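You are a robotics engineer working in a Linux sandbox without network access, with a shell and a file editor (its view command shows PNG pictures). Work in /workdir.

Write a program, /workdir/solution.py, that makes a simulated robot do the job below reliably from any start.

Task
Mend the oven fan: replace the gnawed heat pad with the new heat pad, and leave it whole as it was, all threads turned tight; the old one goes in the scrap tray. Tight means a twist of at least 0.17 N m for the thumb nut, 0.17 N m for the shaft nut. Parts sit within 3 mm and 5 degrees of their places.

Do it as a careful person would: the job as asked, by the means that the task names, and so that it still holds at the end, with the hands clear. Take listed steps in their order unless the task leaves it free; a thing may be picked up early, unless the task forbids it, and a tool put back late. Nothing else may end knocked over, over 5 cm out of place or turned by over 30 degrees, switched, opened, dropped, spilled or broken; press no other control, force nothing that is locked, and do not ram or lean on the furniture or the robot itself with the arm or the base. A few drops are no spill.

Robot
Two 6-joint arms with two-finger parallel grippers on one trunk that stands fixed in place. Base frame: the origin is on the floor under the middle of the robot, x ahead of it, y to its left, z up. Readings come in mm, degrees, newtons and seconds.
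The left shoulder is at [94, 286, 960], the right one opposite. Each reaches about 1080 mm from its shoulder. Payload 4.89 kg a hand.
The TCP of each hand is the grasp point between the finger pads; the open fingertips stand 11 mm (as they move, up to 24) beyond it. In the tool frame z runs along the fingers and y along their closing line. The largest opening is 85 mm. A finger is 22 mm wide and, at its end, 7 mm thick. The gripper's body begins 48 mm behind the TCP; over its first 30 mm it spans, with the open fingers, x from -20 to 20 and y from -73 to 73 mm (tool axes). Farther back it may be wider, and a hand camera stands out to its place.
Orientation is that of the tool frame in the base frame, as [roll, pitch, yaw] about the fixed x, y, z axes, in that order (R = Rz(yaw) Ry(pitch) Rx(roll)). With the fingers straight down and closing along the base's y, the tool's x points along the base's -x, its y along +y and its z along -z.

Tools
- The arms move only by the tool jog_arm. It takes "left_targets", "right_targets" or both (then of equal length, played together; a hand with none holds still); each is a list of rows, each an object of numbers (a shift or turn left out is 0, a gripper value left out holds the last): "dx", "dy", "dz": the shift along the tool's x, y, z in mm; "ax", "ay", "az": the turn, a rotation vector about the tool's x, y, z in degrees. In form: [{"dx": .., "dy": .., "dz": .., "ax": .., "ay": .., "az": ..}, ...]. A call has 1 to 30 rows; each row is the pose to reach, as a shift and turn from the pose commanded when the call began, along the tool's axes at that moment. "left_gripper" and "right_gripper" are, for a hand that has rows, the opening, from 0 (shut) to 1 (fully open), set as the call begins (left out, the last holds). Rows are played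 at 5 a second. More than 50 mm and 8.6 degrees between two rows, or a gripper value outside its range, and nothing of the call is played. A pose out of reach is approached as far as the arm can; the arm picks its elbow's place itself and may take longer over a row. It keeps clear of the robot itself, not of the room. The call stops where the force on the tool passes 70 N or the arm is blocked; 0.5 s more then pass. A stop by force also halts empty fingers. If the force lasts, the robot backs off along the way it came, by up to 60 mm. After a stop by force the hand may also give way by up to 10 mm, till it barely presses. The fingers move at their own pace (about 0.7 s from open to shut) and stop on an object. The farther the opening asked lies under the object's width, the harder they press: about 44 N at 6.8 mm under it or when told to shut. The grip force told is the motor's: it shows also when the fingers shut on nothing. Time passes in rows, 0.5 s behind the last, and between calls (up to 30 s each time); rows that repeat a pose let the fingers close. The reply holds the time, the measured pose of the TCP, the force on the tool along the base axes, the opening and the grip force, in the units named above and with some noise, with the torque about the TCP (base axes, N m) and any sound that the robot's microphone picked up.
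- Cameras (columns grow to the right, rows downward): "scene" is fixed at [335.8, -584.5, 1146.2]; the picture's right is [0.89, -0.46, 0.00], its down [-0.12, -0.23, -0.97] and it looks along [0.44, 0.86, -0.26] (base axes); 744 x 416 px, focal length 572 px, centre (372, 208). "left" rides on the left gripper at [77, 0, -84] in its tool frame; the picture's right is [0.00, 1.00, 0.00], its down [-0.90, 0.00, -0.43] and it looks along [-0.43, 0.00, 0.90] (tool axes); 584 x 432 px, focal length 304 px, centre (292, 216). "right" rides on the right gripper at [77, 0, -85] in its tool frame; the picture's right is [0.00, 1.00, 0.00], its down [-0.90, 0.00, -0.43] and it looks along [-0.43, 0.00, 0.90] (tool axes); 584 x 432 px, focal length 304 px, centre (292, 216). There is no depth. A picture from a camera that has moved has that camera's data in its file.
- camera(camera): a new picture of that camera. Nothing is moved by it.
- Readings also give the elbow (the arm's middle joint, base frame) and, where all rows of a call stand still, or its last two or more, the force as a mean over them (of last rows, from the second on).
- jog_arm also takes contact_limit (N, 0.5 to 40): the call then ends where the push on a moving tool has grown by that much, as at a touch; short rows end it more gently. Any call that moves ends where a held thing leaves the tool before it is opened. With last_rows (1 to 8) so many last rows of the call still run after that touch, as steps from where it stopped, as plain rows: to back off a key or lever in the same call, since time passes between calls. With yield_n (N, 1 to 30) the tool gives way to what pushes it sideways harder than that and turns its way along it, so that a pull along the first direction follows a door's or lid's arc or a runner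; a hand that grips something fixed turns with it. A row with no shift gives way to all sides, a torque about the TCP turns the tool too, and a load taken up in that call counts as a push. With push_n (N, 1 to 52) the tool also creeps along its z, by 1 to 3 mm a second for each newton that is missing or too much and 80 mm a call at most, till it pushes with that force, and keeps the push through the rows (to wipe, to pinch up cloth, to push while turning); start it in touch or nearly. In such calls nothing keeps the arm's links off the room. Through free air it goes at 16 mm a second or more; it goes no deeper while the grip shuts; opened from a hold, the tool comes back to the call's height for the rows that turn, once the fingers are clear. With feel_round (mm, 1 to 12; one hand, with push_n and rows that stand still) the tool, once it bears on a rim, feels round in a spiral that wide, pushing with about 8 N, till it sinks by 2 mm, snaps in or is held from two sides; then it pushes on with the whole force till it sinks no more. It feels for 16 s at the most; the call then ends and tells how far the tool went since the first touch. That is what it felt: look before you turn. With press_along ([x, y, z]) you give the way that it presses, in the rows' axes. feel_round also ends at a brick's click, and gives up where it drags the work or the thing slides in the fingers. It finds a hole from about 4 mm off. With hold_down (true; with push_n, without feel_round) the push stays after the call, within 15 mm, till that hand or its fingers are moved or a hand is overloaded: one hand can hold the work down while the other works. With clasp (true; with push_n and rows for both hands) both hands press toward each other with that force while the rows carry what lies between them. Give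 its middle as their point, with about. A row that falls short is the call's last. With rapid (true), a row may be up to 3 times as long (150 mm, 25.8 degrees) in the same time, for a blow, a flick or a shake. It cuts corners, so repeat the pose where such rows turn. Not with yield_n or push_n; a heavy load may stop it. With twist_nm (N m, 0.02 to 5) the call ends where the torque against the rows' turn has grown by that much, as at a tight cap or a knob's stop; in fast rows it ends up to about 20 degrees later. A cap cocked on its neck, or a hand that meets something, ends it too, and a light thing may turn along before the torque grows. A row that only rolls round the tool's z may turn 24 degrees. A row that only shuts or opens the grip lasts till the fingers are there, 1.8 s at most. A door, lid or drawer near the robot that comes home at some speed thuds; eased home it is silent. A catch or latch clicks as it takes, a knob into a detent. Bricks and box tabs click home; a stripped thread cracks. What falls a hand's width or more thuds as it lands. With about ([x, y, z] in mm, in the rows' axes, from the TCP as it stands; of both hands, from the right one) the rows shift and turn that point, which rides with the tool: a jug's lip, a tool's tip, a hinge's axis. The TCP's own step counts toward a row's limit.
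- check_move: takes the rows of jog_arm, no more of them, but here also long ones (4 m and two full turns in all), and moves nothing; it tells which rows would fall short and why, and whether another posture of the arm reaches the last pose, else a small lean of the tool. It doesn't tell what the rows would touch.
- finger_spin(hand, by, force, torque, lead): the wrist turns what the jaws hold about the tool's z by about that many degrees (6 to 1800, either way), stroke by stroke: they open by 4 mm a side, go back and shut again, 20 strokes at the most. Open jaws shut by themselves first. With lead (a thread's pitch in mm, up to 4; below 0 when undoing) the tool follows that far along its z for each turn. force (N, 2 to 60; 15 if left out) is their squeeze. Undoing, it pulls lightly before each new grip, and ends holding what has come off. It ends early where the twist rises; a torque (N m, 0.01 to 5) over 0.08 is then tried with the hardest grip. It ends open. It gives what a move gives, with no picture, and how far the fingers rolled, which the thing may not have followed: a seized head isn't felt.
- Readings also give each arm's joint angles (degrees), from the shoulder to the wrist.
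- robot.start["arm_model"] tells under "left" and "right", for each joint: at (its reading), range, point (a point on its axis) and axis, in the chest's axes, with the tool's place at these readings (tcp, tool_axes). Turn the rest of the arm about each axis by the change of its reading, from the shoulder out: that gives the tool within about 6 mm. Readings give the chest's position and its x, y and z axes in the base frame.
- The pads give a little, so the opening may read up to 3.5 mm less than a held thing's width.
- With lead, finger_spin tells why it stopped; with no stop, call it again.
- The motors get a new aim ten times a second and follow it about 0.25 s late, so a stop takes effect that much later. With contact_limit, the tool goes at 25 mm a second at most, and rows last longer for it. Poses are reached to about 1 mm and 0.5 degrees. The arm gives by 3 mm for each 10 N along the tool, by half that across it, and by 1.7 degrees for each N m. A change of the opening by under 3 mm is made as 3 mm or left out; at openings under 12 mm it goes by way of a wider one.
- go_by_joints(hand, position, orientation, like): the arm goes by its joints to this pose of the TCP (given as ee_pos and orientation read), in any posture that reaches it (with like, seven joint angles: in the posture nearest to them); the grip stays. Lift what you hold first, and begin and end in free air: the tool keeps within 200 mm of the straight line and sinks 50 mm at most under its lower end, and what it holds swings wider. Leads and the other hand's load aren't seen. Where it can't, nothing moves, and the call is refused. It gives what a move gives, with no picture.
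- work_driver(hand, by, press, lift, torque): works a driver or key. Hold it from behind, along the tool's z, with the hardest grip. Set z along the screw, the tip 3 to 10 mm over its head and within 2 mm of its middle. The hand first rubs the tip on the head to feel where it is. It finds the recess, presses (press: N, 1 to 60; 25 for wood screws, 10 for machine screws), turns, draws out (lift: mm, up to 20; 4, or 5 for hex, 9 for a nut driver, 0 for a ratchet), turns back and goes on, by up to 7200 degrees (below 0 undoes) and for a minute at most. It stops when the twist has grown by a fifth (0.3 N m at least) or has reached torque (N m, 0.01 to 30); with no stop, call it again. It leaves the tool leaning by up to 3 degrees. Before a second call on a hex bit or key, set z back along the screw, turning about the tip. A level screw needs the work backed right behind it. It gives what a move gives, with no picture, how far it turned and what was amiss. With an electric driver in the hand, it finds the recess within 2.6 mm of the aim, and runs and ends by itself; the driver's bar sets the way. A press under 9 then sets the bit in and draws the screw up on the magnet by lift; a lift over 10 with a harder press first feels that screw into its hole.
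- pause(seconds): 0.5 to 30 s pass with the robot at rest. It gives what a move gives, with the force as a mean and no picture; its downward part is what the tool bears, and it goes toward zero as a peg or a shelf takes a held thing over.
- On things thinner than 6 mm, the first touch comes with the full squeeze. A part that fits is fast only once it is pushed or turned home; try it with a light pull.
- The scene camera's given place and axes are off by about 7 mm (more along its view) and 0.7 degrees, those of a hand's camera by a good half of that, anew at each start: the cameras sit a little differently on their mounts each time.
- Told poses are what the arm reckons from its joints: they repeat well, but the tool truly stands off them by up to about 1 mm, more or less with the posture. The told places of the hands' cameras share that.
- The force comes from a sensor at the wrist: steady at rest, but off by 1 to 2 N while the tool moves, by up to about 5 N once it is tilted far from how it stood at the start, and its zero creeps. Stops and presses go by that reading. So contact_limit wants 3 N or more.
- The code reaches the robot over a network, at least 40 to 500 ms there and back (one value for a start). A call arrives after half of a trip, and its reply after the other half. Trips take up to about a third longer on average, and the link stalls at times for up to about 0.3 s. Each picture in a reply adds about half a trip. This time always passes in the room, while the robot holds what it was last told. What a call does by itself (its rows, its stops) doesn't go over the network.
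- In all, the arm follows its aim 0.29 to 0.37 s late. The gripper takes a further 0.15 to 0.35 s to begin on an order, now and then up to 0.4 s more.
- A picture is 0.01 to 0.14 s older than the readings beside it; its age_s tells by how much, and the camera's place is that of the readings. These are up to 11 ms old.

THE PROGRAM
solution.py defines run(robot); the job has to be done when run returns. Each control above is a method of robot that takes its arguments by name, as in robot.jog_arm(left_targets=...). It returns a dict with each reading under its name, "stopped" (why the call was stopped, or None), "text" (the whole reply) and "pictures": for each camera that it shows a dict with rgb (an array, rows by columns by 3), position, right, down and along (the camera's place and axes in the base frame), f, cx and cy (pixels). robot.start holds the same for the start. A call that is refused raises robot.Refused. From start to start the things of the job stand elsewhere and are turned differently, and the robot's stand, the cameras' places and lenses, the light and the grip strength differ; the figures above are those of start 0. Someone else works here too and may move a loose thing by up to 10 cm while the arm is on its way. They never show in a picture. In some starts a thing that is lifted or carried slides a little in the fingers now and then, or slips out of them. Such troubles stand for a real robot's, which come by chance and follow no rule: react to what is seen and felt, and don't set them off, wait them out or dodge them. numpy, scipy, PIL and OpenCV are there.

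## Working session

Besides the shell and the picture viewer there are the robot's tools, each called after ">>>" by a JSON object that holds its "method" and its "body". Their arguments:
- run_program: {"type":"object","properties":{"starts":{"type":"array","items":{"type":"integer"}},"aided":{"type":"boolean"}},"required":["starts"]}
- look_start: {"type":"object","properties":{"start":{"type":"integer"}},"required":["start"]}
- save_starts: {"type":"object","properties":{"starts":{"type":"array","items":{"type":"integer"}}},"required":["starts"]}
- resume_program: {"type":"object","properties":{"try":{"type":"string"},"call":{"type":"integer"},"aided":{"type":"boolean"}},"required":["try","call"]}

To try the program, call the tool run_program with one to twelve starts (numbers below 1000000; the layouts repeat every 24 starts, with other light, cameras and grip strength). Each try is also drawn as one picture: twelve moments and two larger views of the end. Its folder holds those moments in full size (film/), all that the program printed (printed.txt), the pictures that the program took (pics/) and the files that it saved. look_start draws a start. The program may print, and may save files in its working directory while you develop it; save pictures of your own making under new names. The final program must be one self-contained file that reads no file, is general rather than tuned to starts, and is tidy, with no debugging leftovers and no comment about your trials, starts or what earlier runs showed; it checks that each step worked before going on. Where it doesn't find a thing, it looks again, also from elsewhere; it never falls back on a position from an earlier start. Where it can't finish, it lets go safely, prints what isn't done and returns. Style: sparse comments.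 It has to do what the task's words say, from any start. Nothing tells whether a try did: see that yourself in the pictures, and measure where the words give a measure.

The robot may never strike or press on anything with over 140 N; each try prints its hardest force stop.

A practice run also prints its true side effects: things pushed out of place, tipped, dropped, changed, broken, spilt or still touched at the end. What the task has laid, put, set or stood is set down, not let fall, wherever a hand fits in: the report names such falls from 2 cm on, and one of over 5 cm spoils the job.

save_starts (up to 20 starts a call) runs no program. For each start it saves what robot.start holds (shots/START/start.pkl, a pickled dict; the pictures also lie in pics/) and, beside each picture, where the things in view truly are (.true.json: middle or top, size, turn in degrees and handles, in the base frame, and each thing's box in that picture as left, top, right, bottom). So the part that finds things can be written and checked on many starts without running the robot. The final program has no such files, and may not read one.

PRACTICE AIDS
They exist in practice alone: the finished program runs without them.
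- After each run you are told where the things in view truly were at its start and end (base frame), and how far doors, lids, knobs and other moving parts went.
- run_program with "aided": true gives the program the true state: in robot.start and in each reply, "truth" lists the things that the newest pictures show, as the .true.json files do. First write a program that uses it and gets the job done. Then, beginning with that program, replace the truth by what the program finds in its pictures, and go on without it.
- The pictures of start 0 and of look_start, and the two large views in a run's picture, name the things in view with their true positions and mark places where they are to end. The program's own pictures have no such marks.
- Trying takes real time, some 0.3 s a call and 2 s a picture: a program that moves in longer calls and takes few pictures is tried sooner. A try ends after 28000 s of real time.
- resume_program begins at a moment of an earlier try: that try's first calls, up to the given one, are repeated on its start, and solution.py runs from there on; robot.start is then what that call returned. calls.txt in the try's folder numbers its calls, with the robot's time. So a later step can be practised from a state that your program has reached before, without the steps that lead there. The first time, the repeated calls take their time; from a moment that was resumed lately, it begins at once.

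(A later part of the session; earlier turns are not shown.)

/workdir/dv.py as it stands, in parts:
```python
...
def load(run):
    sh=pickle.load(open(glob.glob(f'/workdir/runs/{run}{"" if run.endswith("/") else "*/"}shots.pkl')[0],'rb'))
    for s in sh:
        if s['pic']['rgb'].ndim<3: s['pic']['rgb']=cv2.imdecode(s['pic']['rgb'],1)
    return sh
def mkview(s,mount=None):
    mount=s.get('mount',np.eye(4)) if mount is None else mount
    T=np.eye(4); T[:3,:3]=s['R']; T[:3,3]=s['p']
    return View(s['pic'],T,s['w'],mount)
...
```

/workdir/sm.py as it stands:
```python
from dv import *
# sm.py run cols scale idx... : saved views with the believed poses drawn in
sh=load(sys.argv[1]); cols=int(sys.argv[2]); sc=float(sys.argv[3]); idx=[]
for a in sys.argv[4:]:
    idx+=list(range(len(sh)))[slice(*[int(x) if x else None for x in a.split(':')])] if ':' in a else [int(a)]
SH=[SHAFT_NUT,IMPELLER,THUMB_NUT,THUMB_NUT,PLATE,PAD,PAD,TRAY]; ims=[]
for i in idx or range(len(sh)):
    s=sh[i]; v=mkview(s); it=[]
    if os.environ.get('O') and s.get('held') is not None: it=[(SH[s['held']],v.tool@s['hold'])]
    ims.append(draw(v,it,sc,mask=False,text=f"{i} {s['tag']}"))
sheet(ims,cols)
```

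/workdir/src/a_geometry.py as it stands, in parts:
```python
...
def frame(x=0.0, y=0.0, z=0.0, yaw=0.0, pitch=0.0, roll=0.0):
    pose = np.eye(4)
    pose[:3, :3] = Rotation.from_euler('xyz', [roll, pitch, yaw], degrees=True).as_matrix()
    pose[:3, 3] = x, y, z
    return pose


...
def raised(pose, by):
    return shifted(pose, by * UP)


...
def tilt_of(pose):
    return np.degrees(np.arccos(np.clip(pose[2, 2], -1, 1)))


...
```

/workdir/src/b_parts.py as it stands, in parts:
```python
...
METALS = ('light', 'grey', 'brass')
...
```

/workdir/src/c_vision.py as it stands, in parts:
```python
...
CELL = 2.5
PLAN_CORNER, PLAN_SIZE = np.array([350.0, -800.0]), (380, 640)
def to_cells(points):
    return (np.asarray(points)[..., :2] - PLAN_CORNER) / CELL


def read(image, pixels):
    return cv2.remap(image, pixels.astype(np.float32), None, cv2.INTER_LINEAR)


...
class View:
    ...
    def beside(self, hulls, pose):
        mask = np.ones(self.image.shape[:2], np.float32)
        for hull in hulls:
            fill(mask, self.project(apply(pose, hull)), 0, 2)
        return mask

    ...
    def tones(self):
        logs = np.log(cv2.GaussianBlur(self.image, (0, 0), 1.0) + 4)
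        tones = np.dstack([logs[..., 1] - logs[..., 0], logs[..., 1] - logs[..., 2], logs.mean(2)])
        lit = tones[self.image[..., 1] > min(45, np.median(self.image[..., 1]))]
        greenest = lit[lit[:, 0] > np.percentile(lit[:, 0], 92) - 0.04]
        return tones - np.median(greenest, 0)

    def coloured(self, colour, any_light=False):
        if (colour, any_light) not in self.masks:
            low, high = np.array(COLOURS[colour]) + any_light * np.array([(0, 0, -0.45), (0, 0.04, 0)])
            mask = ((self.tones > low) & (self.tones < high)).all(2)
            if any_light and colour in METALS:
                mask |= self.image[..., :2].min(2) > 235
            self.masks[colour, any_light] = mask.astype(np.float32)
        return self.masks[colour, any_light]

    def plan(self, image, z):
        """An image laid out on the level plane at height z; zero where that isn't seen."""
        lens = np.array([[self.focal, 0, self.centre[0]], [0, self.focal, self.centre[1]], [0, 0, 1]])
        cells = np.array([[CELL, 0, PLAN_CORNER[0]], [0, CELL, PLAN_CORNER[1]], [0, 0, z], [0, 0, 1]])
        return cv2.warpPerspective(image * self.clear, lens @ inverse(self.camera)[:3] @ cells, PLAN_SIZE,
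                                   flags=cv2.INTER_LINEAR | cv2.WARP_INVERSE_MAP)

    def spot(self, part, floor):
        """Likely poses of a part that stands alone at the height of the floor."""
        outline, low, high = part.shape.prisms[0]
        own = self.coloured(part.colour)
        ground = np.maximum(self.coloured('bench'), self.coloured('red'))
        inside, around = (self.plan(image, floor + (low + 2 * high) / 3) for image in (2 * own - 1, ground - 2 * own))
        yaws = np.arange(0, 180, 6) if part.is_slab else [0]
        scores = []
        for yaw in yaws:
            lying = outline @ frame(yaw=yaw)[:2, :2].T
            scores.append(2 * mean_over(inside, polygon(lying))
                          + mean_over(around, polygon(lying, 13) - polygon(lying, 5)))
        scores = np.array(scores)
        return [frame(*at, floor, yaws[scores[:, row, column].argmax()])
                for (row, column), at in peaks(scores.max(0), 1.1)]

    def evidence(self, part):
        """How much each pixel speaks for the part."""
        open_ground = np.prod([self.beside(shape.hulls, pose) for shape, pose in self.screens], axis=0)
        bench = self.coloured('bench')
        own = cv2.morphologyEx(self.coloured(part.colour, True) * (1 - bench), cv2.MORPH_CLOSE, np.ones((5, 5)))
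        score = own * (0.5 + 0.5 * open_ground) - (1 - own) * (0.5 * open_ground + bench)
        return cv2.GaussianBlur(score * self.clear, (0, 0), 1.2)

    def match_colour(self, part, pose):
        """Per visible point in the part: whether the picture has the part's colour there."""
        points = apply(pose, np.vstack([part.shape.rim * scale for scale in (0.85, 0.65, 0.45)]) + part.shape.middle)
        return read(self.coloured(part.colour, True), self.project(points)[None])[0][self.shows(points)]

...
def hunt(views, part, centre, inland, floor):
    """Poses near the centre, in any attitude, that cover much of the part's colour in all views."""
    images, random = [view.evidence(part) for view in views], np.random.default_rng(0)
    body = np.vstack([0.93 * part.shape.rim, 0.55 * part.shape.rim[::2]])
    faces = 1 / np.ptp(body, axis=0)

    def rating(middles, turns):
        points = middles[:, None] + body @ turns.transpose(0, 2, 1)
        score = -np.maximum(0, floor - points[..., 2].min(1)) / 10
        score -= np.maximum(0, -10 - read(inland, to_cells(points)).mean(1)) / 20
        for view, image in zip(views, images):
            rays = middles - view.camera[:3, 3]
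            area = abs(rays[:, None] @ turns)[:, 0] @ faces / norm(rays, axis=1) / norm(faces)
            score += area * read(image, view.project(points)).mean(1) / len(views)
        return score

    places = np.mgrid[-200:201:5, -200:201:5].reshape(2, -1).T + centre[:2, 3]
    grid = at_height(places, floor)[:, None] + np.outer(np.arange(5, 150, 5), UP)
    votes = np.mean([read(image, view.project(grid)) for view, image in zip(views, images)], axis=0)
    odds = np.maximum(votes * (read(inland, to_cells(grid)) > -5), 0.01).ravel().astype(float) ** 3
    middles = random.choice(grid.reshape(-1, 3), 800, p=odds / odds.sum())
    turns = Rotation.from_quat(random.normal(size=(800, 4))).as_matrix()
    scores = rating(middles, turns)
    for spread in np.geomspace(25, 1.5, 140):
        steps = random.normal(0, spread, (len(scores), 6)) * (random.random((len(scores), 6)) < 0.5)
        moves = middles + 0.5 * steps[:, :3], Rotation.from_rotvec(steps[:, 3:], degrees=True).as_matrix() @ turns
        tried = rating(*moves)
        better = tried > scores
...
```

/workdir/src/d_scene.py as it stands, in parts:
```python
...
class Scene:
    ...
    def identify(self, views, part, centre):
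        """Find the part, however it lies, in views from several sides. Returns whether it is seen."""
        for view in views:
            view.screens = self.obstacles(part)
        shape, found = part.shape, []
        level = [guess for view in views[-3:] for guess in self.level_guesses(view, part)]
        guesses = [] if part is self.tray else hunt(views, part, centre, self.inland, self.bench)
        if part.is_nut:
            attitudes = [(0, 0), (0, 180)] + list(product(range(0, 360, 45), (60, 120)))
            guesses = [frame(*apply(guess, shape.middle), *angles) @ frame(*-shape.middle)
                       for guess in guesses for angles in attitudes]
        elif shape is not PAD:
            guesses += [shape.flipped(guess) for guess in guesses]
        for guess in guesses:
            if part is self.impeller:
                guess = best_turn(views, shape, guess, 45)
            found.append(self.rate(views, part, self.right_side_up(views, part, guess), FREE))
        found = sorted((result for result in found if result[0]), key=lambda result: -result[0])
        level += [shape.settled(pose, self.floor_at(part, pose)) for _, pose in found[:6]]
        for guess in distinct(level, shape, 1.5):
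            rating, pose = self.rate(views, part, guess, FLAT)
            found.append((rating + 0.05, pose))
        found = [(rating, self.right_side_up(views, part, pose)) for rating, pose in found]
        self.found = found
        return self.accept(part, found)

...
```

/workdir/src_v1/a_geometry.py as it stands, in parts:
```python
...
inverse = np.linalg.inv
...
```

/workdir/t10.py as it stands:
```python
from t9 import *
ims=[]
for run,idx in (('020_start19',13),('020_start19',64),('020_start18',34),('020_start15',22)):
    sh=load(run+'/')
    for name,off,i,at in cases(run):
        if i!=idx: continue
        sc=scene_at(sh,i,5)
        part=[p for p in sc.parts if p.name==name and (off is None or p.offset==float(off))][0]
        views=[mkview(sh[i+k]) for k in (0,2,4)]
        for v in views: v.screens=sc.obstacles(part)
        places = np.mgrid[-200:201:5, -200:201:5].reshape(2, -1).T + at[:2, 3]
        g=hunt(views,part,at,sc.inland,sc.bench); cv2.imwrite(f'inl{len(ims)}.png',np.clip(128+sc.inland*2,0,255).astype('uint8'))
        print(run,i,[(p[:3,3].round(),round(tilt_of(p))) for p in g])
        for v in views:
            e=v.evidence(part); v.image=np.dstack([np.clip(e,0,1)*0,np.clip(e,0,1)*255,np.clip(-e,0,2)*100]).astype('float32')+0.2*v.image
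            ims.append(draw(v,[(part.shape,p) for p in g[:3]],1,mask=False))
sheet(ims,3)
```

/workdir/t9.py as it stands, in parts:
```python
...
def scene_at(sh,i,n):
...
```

View /workdir/m.png

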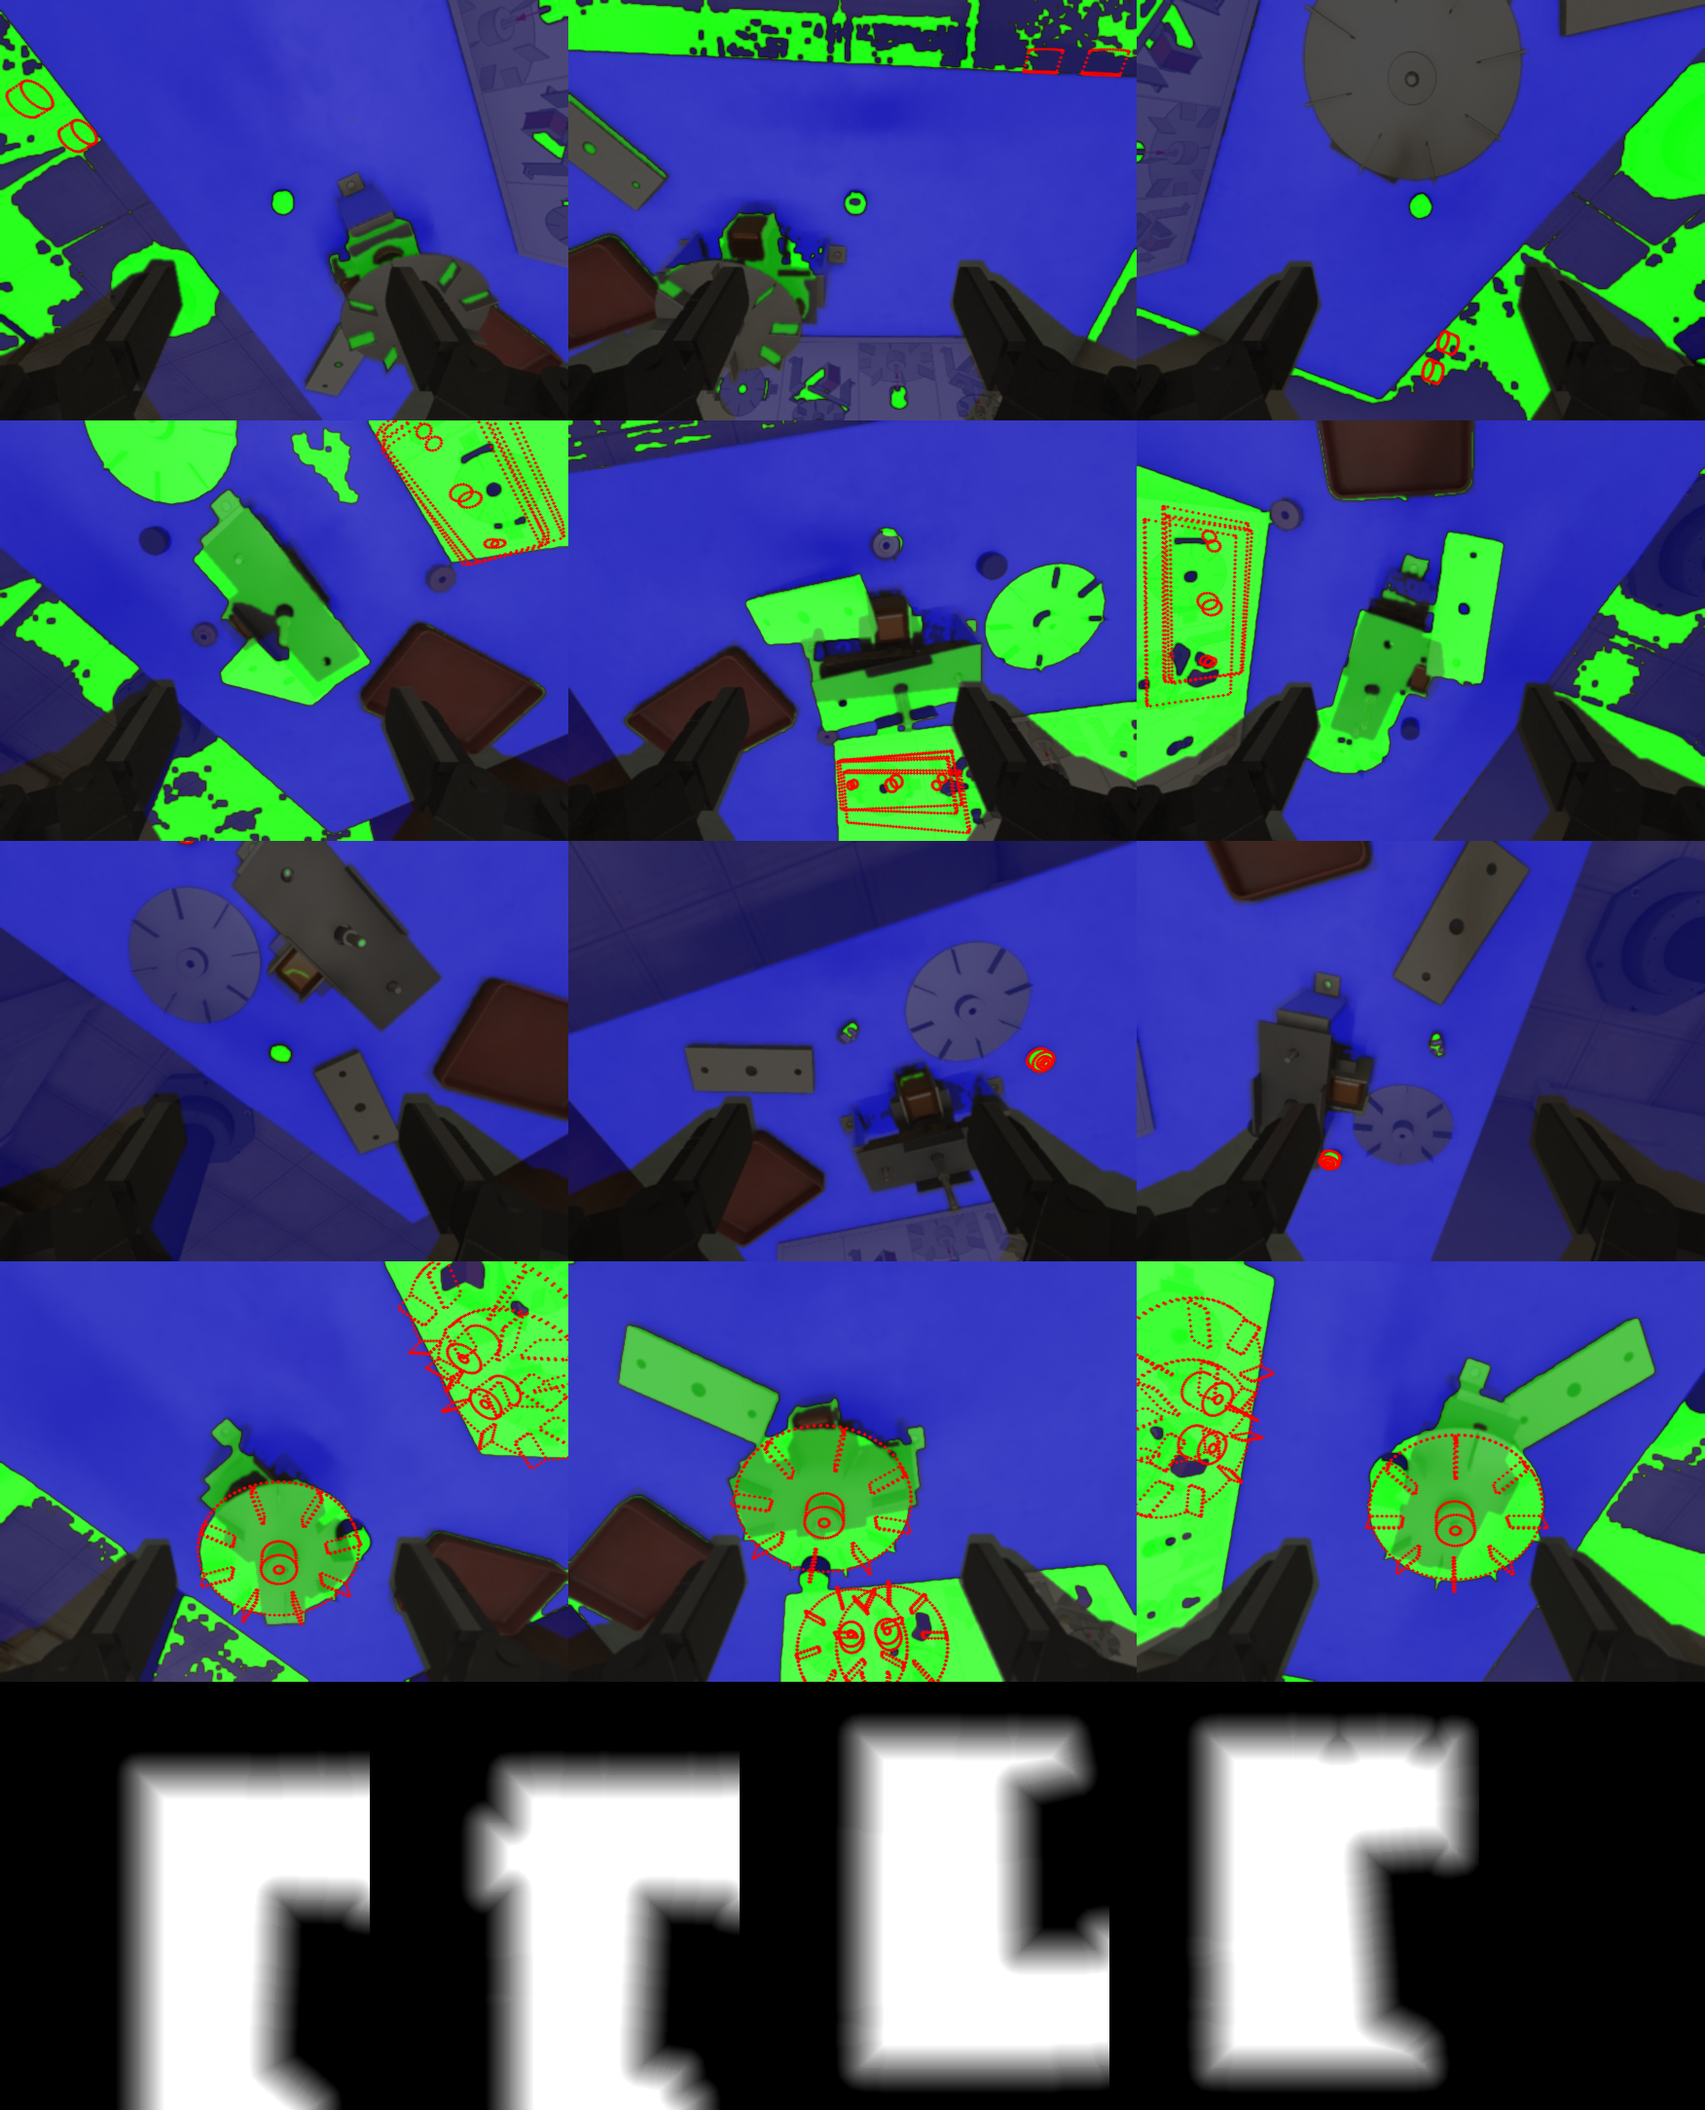

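```bash
cd /workdir; python - <<'E'
s=open('src/c_vision.py').read()
s=s.replace("np.maximum(0, -10 - read(inland, to_cells(points)).mean(1)) / 20","np.maximum(0, 20 - read(inland, to_cells(points)).mean(1)) / 40")
s=s.replace("(read(inland, to_cells(grid)) > -5), 0.01).ravel().astype(float) ** 3","(read(inland, to_cells(grid)) > 5), 0.01).ravel().astype(float) ** 5")
s=s.replace('''            mask = ((self.tones > low) & (self.tones < high)).all(2)
            if any_light and colour in METALS:
                mask |= self.image[..., :2].min(2) > 235
            self.masks[colour, any_light] = mask.astype(np.float32)
''','''            mask = ((self.tones > low) & (self.tones < high)).all(2).astype(np.float32)
            if any_light and colour in METALS:
                glare = (self.tones[..., 2] > 0.2) & (self.tones[..., 0] < -0.03) | (self.image[..., 1] > 240)
                mask = np.maximum(mask, glare * cv2.dilate(mask, np.ones((15, 15))))
            self.masks[colour, any_light] = mask
''')
open('src/c_vision.py','w').write(s)
E
(python t9.py "[0,2,4]" 020_start12 020_start18 020_start3 020_start10 020_start11 > a.txt &  python t9.py "[0,2,4]" 020_start19 020_start15 020_start17 020_start8 020_start16 > b.txt; wait); cat a.txt b.txt | cut -c5-
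```

```text
start12 13 shaft nut True [942. 405. 749.] tilt 0 yaw -1  | err 1.1 T [941.0, 405.0, 749.0] t0 y-32.0 2.8s (1.13, 0, 0) (1.09, 1, 0) (1.09, 1, 0) (1.06, 3, 0) (1.06, 3, 0)
start12 22 impeller True [784. 415. 749.] tilt 0 yaw 50  | err 0.9 T [783.0, 416.0, 749.0] t0 y-85.0 8.0s (1.17, 0, 0) (1.17, 0, 0) (1.12, 0, 0) (1.12, 0, 0) (1.12, 0, 0)
start12 28 thumb nut True [893. 453. 747.] tilt 0 yaw 9  | err 1.0 T [893.0, 454.0, 747.0] t0 y75.0 3.0s (1.18, 0, 0) (1.18, 0, 0) (1.14, 1, 0) (0.83, 34, 6) (0.82, 178, 17)
start12 34 thumb nut True [825. 197. 747.] tilt 0 yaw 7  | err 0.7 T [825.0, 198.0, 747.0] t0 y169.0 2.8s (1.15, 0, 0) (1.1, 2, 1) (0.79, 34, 6) (0.78, 37, 7) (0.77, 178, 17)
start12 43 clamp plate True [720. 268. 748.] tilt 180 yaw 85  | err 1.0 T [720.0, 269.0, 748.0] t180 y-95.0 6.4s (1.01, 180, 0) (0.96, 180, 0) (0.96, 180, 0) (0.96, 180, 0) (0.96, 180, 0)
start12 52 gnawed pad True [914. 122. 768.] tilt 19 yaw -102  | err 1.1 T [914.0, 123.0, 769.0] t19 y-102.0 4.9s (0.97, 19, 0) (0.97, 19, 0) (0.97, 19, 0) (0.97, 19, 0) (0.97, 19, 0)
start12 61 new pad True [783. 193. 747.] tilt 0 yaw 90  | err 0.7 T [783.0, 193.0, 746.0] t0 y-91.0 6.1s (1.19, 0, 0) (1.19, 0, 0) (1.19, 0, 0) (1.14, 0, 0) (1.14, 0, 0)
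start18 13 shaft nut True [931. 345. 752.] tilt 88 yaw -135  | err 1.4 T [931.0, 346.0, 753.0] t90 y134.0 2.7s (0.98, 88, 0) (0.98, 88, 0) (0.94, 90, 2) (0.87, 94, 3) (0.87, 94, 3)
start18 22 impeller True [759. 320. 750.] tilt 0 yaw -129  | err 1.0 T [759.0, 321.0, 749.0] t0 y-129.0 8.1s (1.09, 0, 0) (1.09, 0, 0) (1.09, 0, 0) (1.05, 0, 0) (1.05, 0, 0)
start18 28 thumb nut True [843. 388. 747.] tilt 0 yaw 6  | err 0.4 T [843.0, 388.0, 747.0] t0 y-3.0 3.1s (1.12, 0, 0) (1.12, 0, 0) (1.1, 1, 1) (0.8, 179, 17) (0.8, 34, 5)
start18 34 thumb nut True [746. 194. 753.] tilt 90 yaw -155  | err 1.1 T [746.0, 195.0, 752.0] t90 y116.0 3.3s (0.83, 90, 0) (0.77, 90, 18) (0.77, 90, 18) (0.65, 55, 17) (0.61, 90, 17)
start18 43 clamp plate True [963. 393. 749.] tilt 0 yaw 111  | err 0.9 T [963.0, 394.0, 748.0] t0 y-69.0 6.1s (0.92, 0, 0) (0.92, 0, 0) (0.92, 0, 0) (0.92, 0, 0) (0.87, 0, 1)
start18 52 gnawed pad True [933. -11. 751.] tilt 0 yaw 91  | err 1.2 T [933.0, -10.0, 750.0] t0 y-89.0 5.5s (0.93, 0, 0) (0.93, 0, 0) (0.93, 0, 0) (0.93, 0, 0) (0.88, 1, 1)
start18 61 new pad True [798. 141. 747.] tilt 0 yaw 79  | err 1.5 T [798.0, 142.0, 746.0] t0 y-102.0 6.2s (1.15, 0, 0) (1.15, 0, 0) (1.15, 0, 0) (1.15, 0, 0) (1.12, 0, 1)
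start3 14 shaft nut True [ 906. -362.  748.] tilt 0 yaw 3  | err 1.6 T [907.0, -362.0, 749.0] t0 y9.0 3.2s (1.06, 0, 0) (0.66, 26, 217) (0.66, 26, 217) (0.05, 0, 399) (0.05, 0, 287)
start3 23 impeller True [ 893. -122.  858.] tilt 0 yaw 50  | err 1.3 T [894.0, -121.0, 859.0] t0 y-129.0 6.8s (1.04, 0, 0) (1.0, 180, 1) (1.0, 0, 0) (1.0, 0, 0) (1.0, 0, 0)
start3 50 new pad True [ 770. -161.  746.] tilt 0 yaw 49  | err 1.4 T [771.0, -162.0, 746.0] t0 y50.0 4.8s (1.25, 0, 0) (1.25, 0, 0) (1.25, 0, 0) (1.2, 0, 0) (1.2, 0, 0)
start10 13 shaft nut True [798. 408. 750.] tilt 0 yaw 12  | err 1.7 T [797.0, 407.0, 749.0] t0 y-43.0 4.8s (1.09, 0, 0) (1.09, 0, 0) (0.79, 0, 408) (0.77, 0, 405) (0.76, 0, 407)
start10 22 impeller True [869. 298. 860.] tilt 0 yaw 93  | err 1.3 T [868.0, 297.0, 859.0] t0 y-87.0 7.2s (1.03, 0, 0) (0.99, 180, 1) (0.99, 180, 1) (0.99, 180, 1) (0.99, 180, 1)
start11 13 shaft nut True [817. 248. 882.] tilt 0 yaw 90  | err 1.1 T [818.0, 247.0, 883.0] t0 y82.0 2.9s (1.08, 0, 0) (1.04, 1, 0) (1.04, 1, 0) (0.77, 74, 11) (0.77, 74, 11)
start11 22 impeller True [817. 247. 859.] tilt 0 yaw 97  | err 1.4 T [818.0, 246.0, 859.0] t0 y-83.0 7.8s (1.1, 0, 0) (1.06, 0, 0) (1.06, 0, 0) (1.06, 0, 0) (1.06, 0, 0)
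start19 13 shaft nut True [845. 454. 749.] tilt 0 yaw 7  | err 1.3 T [845.0, 455.0, 749.0] t0 y59.0 4.7s (1.1, 0, 0) (1.06, 1, 1) (1.06, 1, 1) (1.05, 4, 1) (1.05, 4, 1)
start19 22 impeller True [918. 519. 749.] tilt 0 yaw 88  | err 0.9 T [918.0, 520.0, 749.0] t0 y-92.0 7.8s (1.17, 0, 0) (1.17, 0, 0) (1.14, 0, 1) (1.14, 0, 1) (1.14, 0, 1)
start19 28 thumb nut True [811. 351. 747.] tilt 180 yaw 26  | err 1.2 T [810.0, 352.0, 747.0] t180 y-24.0 3.1s (1.15, 180, 0) (1.11, 177, 0) (0.86, 0, 14) (0.85, 0, 14) (0.85, 0, 14)
start19 34 thumb nut True [918. 293. 838.] tilt 2 yaw 11  | err 2.0 T [918.0, 295.0, 839.0] t0 y36.0 2.8s (1.11, 2, 0) (0.79, 178, 18) (0.76, 63, 9) (0.76, 42, 6) (0.74, 43, 7)
start19 43 clamp plate True [918. 346. 831.] tilt 0 yaw 92  | err 9.2 T [919.0, 348.0, 840.0] t8 y-87.0 5.8s (0.72, 0, 0) (0.05, 0, 392) (0.05, 0, 273) (0.05, 0, 217) (0.05, 0, 179)
start19 64 new pad True [861. 266. 776.] tilt 26 yaw -78  | err 1.3 T [861.0, 267.0, 776.0] t26 y-78.0 5.8s (1.14, 26, 0) (1.14, 26, 0) (1.14, 26, 0) (1.14, 26, 0) (0.05, 0, 403)
start15 13 shaft nut True [864. 222. 856.] tilt 6 yaw 6  | err 1.2 T [863.0, 222.0, 857.0] t5 y82.0 2.5s (0.9, 6, 0) (0.9, 6, 0) (0.69, 67, 10) (0.69, 67, 10) (0.69, 24, 3)
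start15 22 impeller True [819. 247. 859.] tilt 5 yaw -83  | err 1.2 T [818.0, 247.0, 859.0] t5 y-83.0 8.5s (0.94, 5, 0) (0.94, 5, 0) (0.94, 5, 0) (0.94, 5, 0) (0.94, 5, 0)
start15 82 new pad True [727. 141. 746.] tilt 0 yaw 90  | err 1.0 T [726.0, 141.0, 746.0] t0 y90.0 5.3s (1.06, 0, 0) (1.06, 0, 0) (1.06, 0, 0) (1.06, 0, 0) (1.01, 1, 0)
start17 14 shaft nut True [894. 262. 749.] tilt 0 yaw -31  | err 0.9 T [893.0, 262.0, 749.0] t0 y79.0 2.9s (1.05, 0, 0) (1.05, 0, 0) (1.01, 2, 0) (1.01, 2, 0) (1.01, 1, 0)
start17 23 impeller True [819. 346. 859.] tilt 0 yaw 90  | err 0.7 T [818.0, 346.0, 859.0] t0 y-90.0 7.3s (1.02, 0, 0) (0.99, 180, 1) (0.99, 180, 1) (0.97, 180, 1) (0.97, 180, 1)
start8 13 shaft nut True [818. 297. 883.] tilt 0 yaw 93  | err 0.5 T [818.0, 297.0, 883.0] t0 y82.0 2.7s (0.97, 0, 0) (0.91, 0, 0) (0.91, 0, 0) (0.66, 70, 10) (0.66, 70, 10)
start8 22 impeller True [818. 296. 859.] tilt 0 yaw 96 6.9s (1.04, 0, 0) (1.0, 1, 0) (0.93, 179, 2) (0.93, 179, 2) (0.93, 179, 2)
start8 49 new pad True [750.  98. 746.] tilt 0 yaw 92 5.5s (1.1, 0, 0) (1.1, 0, 0) (1.1, 0, 0) (1.1, 0, 0) (1.05, 0, 0)
start16 13 shaft nut True [873. 276. 749.] tilt 180 yaw -12 3.0s (1.12, 180, 0) (1.12, 180, 0) (1.08, 178, 0) (1.08, 178, 0) (0.79, 0, 402)
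start16 22 impeller False  7.2s (0.05, 0, 0) (0.05, 0, 0)
start16 28 thumb nut True [859. 222. 747.] tilt 0 yaw -18 2.3s (1.2, 0, 0) (1.17, 1, 1) (0.86, 178, 17) (0.84, 35, 6) (0.84, 35, 5)
```

```bash
cd /workdir; python sm.py 020_start16 3 1 13 15 17 22 24 26; cp m.png m2.png; sed -i "s/(('020_start19',13),('020_start19',64),('020_start18',34),('020_start15',22))/(('020_start19',43),('020_start16',22))/" t10.py; python t10.py; python -c "
import cv2,numpy as np
cv2.imwrite('/workdir/m.png',np.vstack([cv2.imread('/workdir/m2.png'),cv2.imread('/workdir/m.png')]))"
```

```text
020_start19 43 [(array([1040.,  410.,  855.]), 107), (array([1043.,  415.,  856.]), 71), (array([1041.,  409.,  867.]), 118), (array([1043.,  418.,  862.]), 66), (array([1043.,  412.,  869.]), 63), (array([1045.,  405.,  854.]), 68)]
020_start16 22 [(array([759., 328., 763.]), 15), (array([806., 380., 795.]), 113), (array([810., 379., 797.]), 64), (array([812., 386., 798.]), 114), (array([752., 331., 753.]), 12), (array([813., 386., 804.]), 104)]
```

View /workdir/m.png

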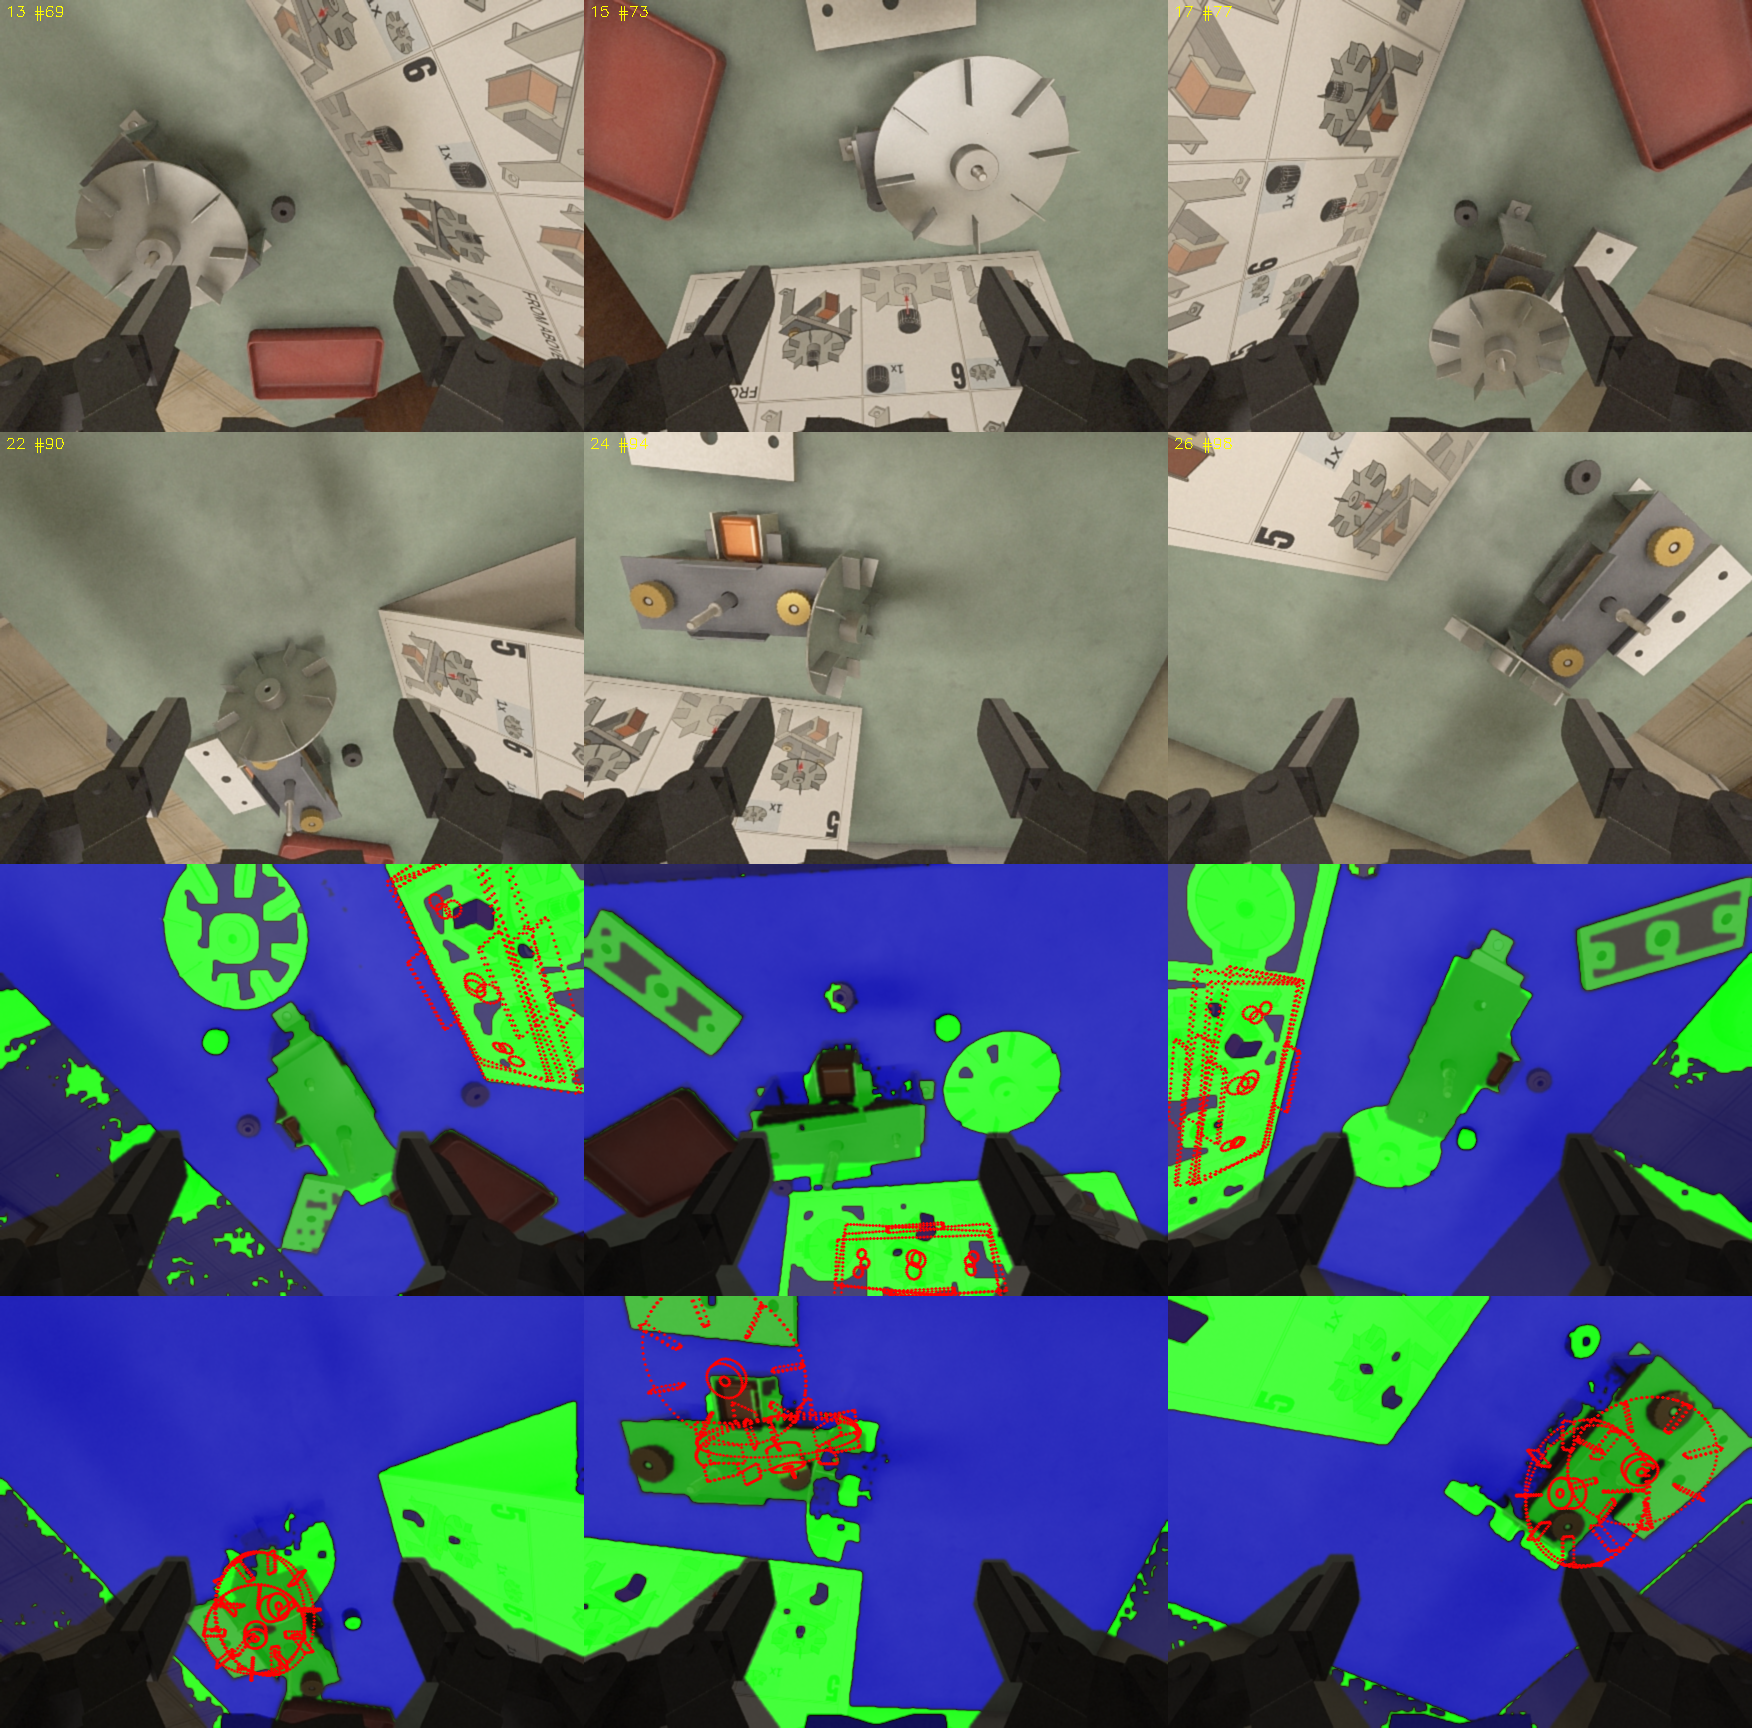

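```bash
cd /workdir; python - <<'E'
s=open('src/c_vision.py').read()
a=s.index('    def plan(self'); b=s.index('    def spot(')
s=s[:a]+'''    def cells_to_pixels(self, z):
        lens = np.array([[self.focal, 0, self.centre[0]], [0, self.focal, self.centre[1]], [0, 0, 1]])
        cells = np.array([[CELL, 0, PLAN_CORNER[0]], [0, CELL, PLAN_CORNER[1]], [0, 0, z], [0, 0, 1]])
        return lens @ inverse(self.camera)[:3] @ cells

    def plan(self, image, z):
        """An image laid out on the level plane at height z; zero where that isn't seen."""
        return cv2.warpPerspective(image * self.clear, self.cells_to_pixels(z), PLAN_SIZE,
                                   flags=cv2.INTER_LINEAR | cv2.WARP_INVERSE_MAP)

'''+s[b:]
a=s.index('    def evidence('); b=s.index('    def match_colour')
s=s[:a]+'''    def evidence(self, part, inland, floor):
        """How much each pixel speaks for the part. Its colour counts less on known things and off the bench."""
        unscreened = np.prod([self.beside(shape.hulls, pose) for shape, pose in self.screens], axis=0)
        on_bench = cv2.warpPerspective(np.float32(inland > -20), self.cells_to_pixels(floor), self.clear.shape[::-1])
        bench = self.coloured('bench')
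        own = cv2.morphologyEx(self.coloured(part.colour, True) * (1 - bench), cv2.MORPH_CLOSE, np.ones((5, 5)))
        score = own * (0.5 + unscreened * (0.85 * on_bench - 0.35)) - (1 - own) * (0.5 * unscreened + bench)
        return cv2.GaussianBlur(score * self.clear, (0, 0), 1.2)

'''+s[b:]
s=s.replace("view.evidence(part) for","view.evidence(part, inland, floor) for")
open('src/c_vision.py','w').write(s)
s=open('src/d_scene.py').read()
s=s.replace('''        guesses = [] if part is self.tray else hunt(views, part, centre, self.inland, self.bench)
''','''        guesses = [] if part is self.tray else hunt(views, part, centre, self.inland, self.bench)
        guesses += [raised(guess, 8) for guess in level[-1:] if guess[2, 3] > self.bench + 50]
''')
open('src/d_scene.py','w').write(s)
E
sed -i 's/v.evidence(part)/v.evidence(part,sc.inland,sc.bench)/' t10.py
(python t9.py "[0,2,4]" 020_start12:43,52 020_start18:13,34 020_start10 > a.txt &  python t9.py "[0,2,4]" 020_start19 020_start15 020_start16 > b.txt; wait); cat a.txt b.txt | cut -c5-
cat > t11.py <<'E'
from t9 import *
sh=load('019_start7/'); sc=scene_at(sh,40,4); sc.old_pad.pose=None; sc.old_pad.fitted=False
views=[mkview(sh[i]) for i in (40,41,42,43)]
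print(sc.identify(views,sc.old_pad,frame(889,279,926)),sc.old_pad.pose,sorted([(round(float(r),2),round(tilt_of(p))) for r,p in sc.found])[::-1])
E
python t11.py
```

```text
start12 43 clamp plate True [720. 268. 748.] tilt 180 yaw 85  | err 1.0 T [720.0, 269.0, 748.0] t180 y-95.0 7.0s (1.01, 180, 0) (0.96, 180, 0) (0.96, 180, 0) (0.96, 180, 0) (0.96, 180, 0)
start12 52 gnawed pad True [914. 122. 768.] tilt 19 yaw -102  | err 1.1 T [914.0, 123.0, 769.0] t19 y-102.0 4.8s (0.97, 19, 0) (0.97, 19, 0) (0.97, 19, 0) (0.97, 19, 0) (0.97, 19, 0)
start18 13 shaft nut True [931. 345. 752.] tilt 87 yaw -135  | err 1.4 T [931.0, 346.0, 753.0] t90 y134.0 3.0s (0.97, 87, 0) (0.97, 87, 0) (0.94, 90, 2) (0.94, 90, 1) (0.94, 90, 1)
start18 34 thumb nut True [746. 195. 753.] tilt 90 yaw -154  | err 1.1 T [746.0, 195.0, 752.0] t90 y116.0 3.6s (0.83, 90, 0) (0.77, 90, 18) (0.77, 90, 18) (0.66, 55, 17) (0.6, 115, 5)
start10 13 shaft nut True [798. 408. 750.] tilt 0 yaw 12  | err 1.7 T [797.0, 407.0, 749.0] t0 y-43.0 5.3s (1.09, 0, 0) (1.09, 0, 0) (1.04, 2, 0) (1.04, 2, 0) (1.04, 2, 0)
start10 22 impeller True [869. 298. 860.] tilt 0 yaw 93  | err 1.3 T [868.0, 297.0, 859.0] t0 y-87.0 8.4s (1.03, 0, 0) (1.0, 180, 1) (1.0, 180, 1) (0.99, 0, 0) (0.99, 0, 0)
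start19 13 shaft nut True [845. 454. 749.] tilt 0 yaw 7  | err 1.3 T [845.0, 455.0, 749.0] t0 y59.0 3.5s (1.1, 0, 0) (1.06, 1, 1) (1.06, 1, 1) (1.05, 4, 1) (1.05, 4, 1)
start19 22 impeller True [918. 519. 749.] tilt 0 yaw 43  | err 0.9 T [918.0, 520.0, 749.0] t0 y-92.0 9.0s (1.17, 0, 0) (1.17, 0, 0) (1.14, 0, 1) (1.14, 0, 1) (1.14, 0, 1)
start19 28 thumb nut True [811. 351. 747.] tilt 180 yaw 26  | err 1.2 T [810.0, 352.0, 747.0] t180 y-24.0 3.3s (1.15, 180, 0) (1.11, 177, 0) (0.86, 0, 14) (0.85, 0, 14) (0.85, 0, 14)
start19 34 thumb nut True [918. 293. 838.] tilt 2 yaw 11  | err 2.0 T [918.0, 295.0, 839.0] t0 y36.0 2.7s (1.11, 2, 0) (0.79, 178, 18) (0.76, 63, 9) (0.76, 42, 6) (0.74, 43, 7)
start19 43 clamp plate True [919. 347. 840.] tilt 8 yaw -88  | err 1.5 T [919.0, 348.0, 840.0] t8 y-87.0 7.2s (0.97, 8, 0) (0.97, 8, 0) (0.95, 8, 0) (0.9, 172, 3) (0.9, 172, 3)
start19 64 new pad True [861. 266. 776.] tilt 26 yaw 102  | err 1.3 T [861.0, 267.0, 776.0] t26 y-78.0 6.4s (1.19, 26, 0) (1.19, 26, 0) (1.19, 26, 0) (1.19, 26, 0) (0.82, 24, 2)
start15 13 shaft nut True [864. 222. 856.] tilt 5 yaw 0  | err 1.2 T [863.0, 222.0, 857.0] t5 y82.0 2.8s (0.9, 5, 0) (0.9, 5, 0) (0.68, 67, 10) (0.68, 67, 10) (0.68, 30, 5)
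start15 22 impeller True [819. 247. 859.] tilt 5 yaw 97  | err 1.2 T [818.0, 247.0, 859.0] t5 y-83.0 9.3s (0.94, 5, 0) (0.94, 5, 0) (0.94, 5, 0) (0.94, 5, 0) (0.88, 175, 1)
start15 82 new pad True [727. 141. 746.] tilt 0 yaw 90  | err 1.0 T [726.0, 141.0, 746.0] t0 y90.0 5.3s (1.06, 0, 0) (1.06, 0, 0) (1.06, 0, 0) (1.06, 0, 0) (1.01, 1, 0)
start16 13 shaft nut True [873. 276. 749.] tilt 180 yaw -12 3.2s (1.12, 180, 0) (1.12, 180, 0) (1.08, 178, 0) (1.08, 178, 0) (0.79, 0, 402)
start16 22 impeller False  8.2s (0.05, 0, 0) (0.05, 0, 0)
start16 28 thumb nut True [859. 222. 747.] tilt 0 yaw -18 3.7s (1.2, 0, 0) (1.17, 1, 1) (0.86, 178, 17) (0.84, 35, 6) (0.84, 35, 5)
True [[ -0.04  -0.     1.   905.05]
 [ -1.    -0.    -0.04 314.87]
 [ -0.    -1.     0.   768.31]
 [  0.     0.     0.     1.  ]] [(0.94, 90), (0.94, 90), (0.92, 90), (0.64, 3), (0.62, 72), (0.05, 0), (0.05, 0), (0.05, 0), (0.05, 0), (0.05, 0), (0.05, 0), (0.05, 0), (0.05, 0), (0.05, 0), (0.05, 0), (0.05, 0)]
```

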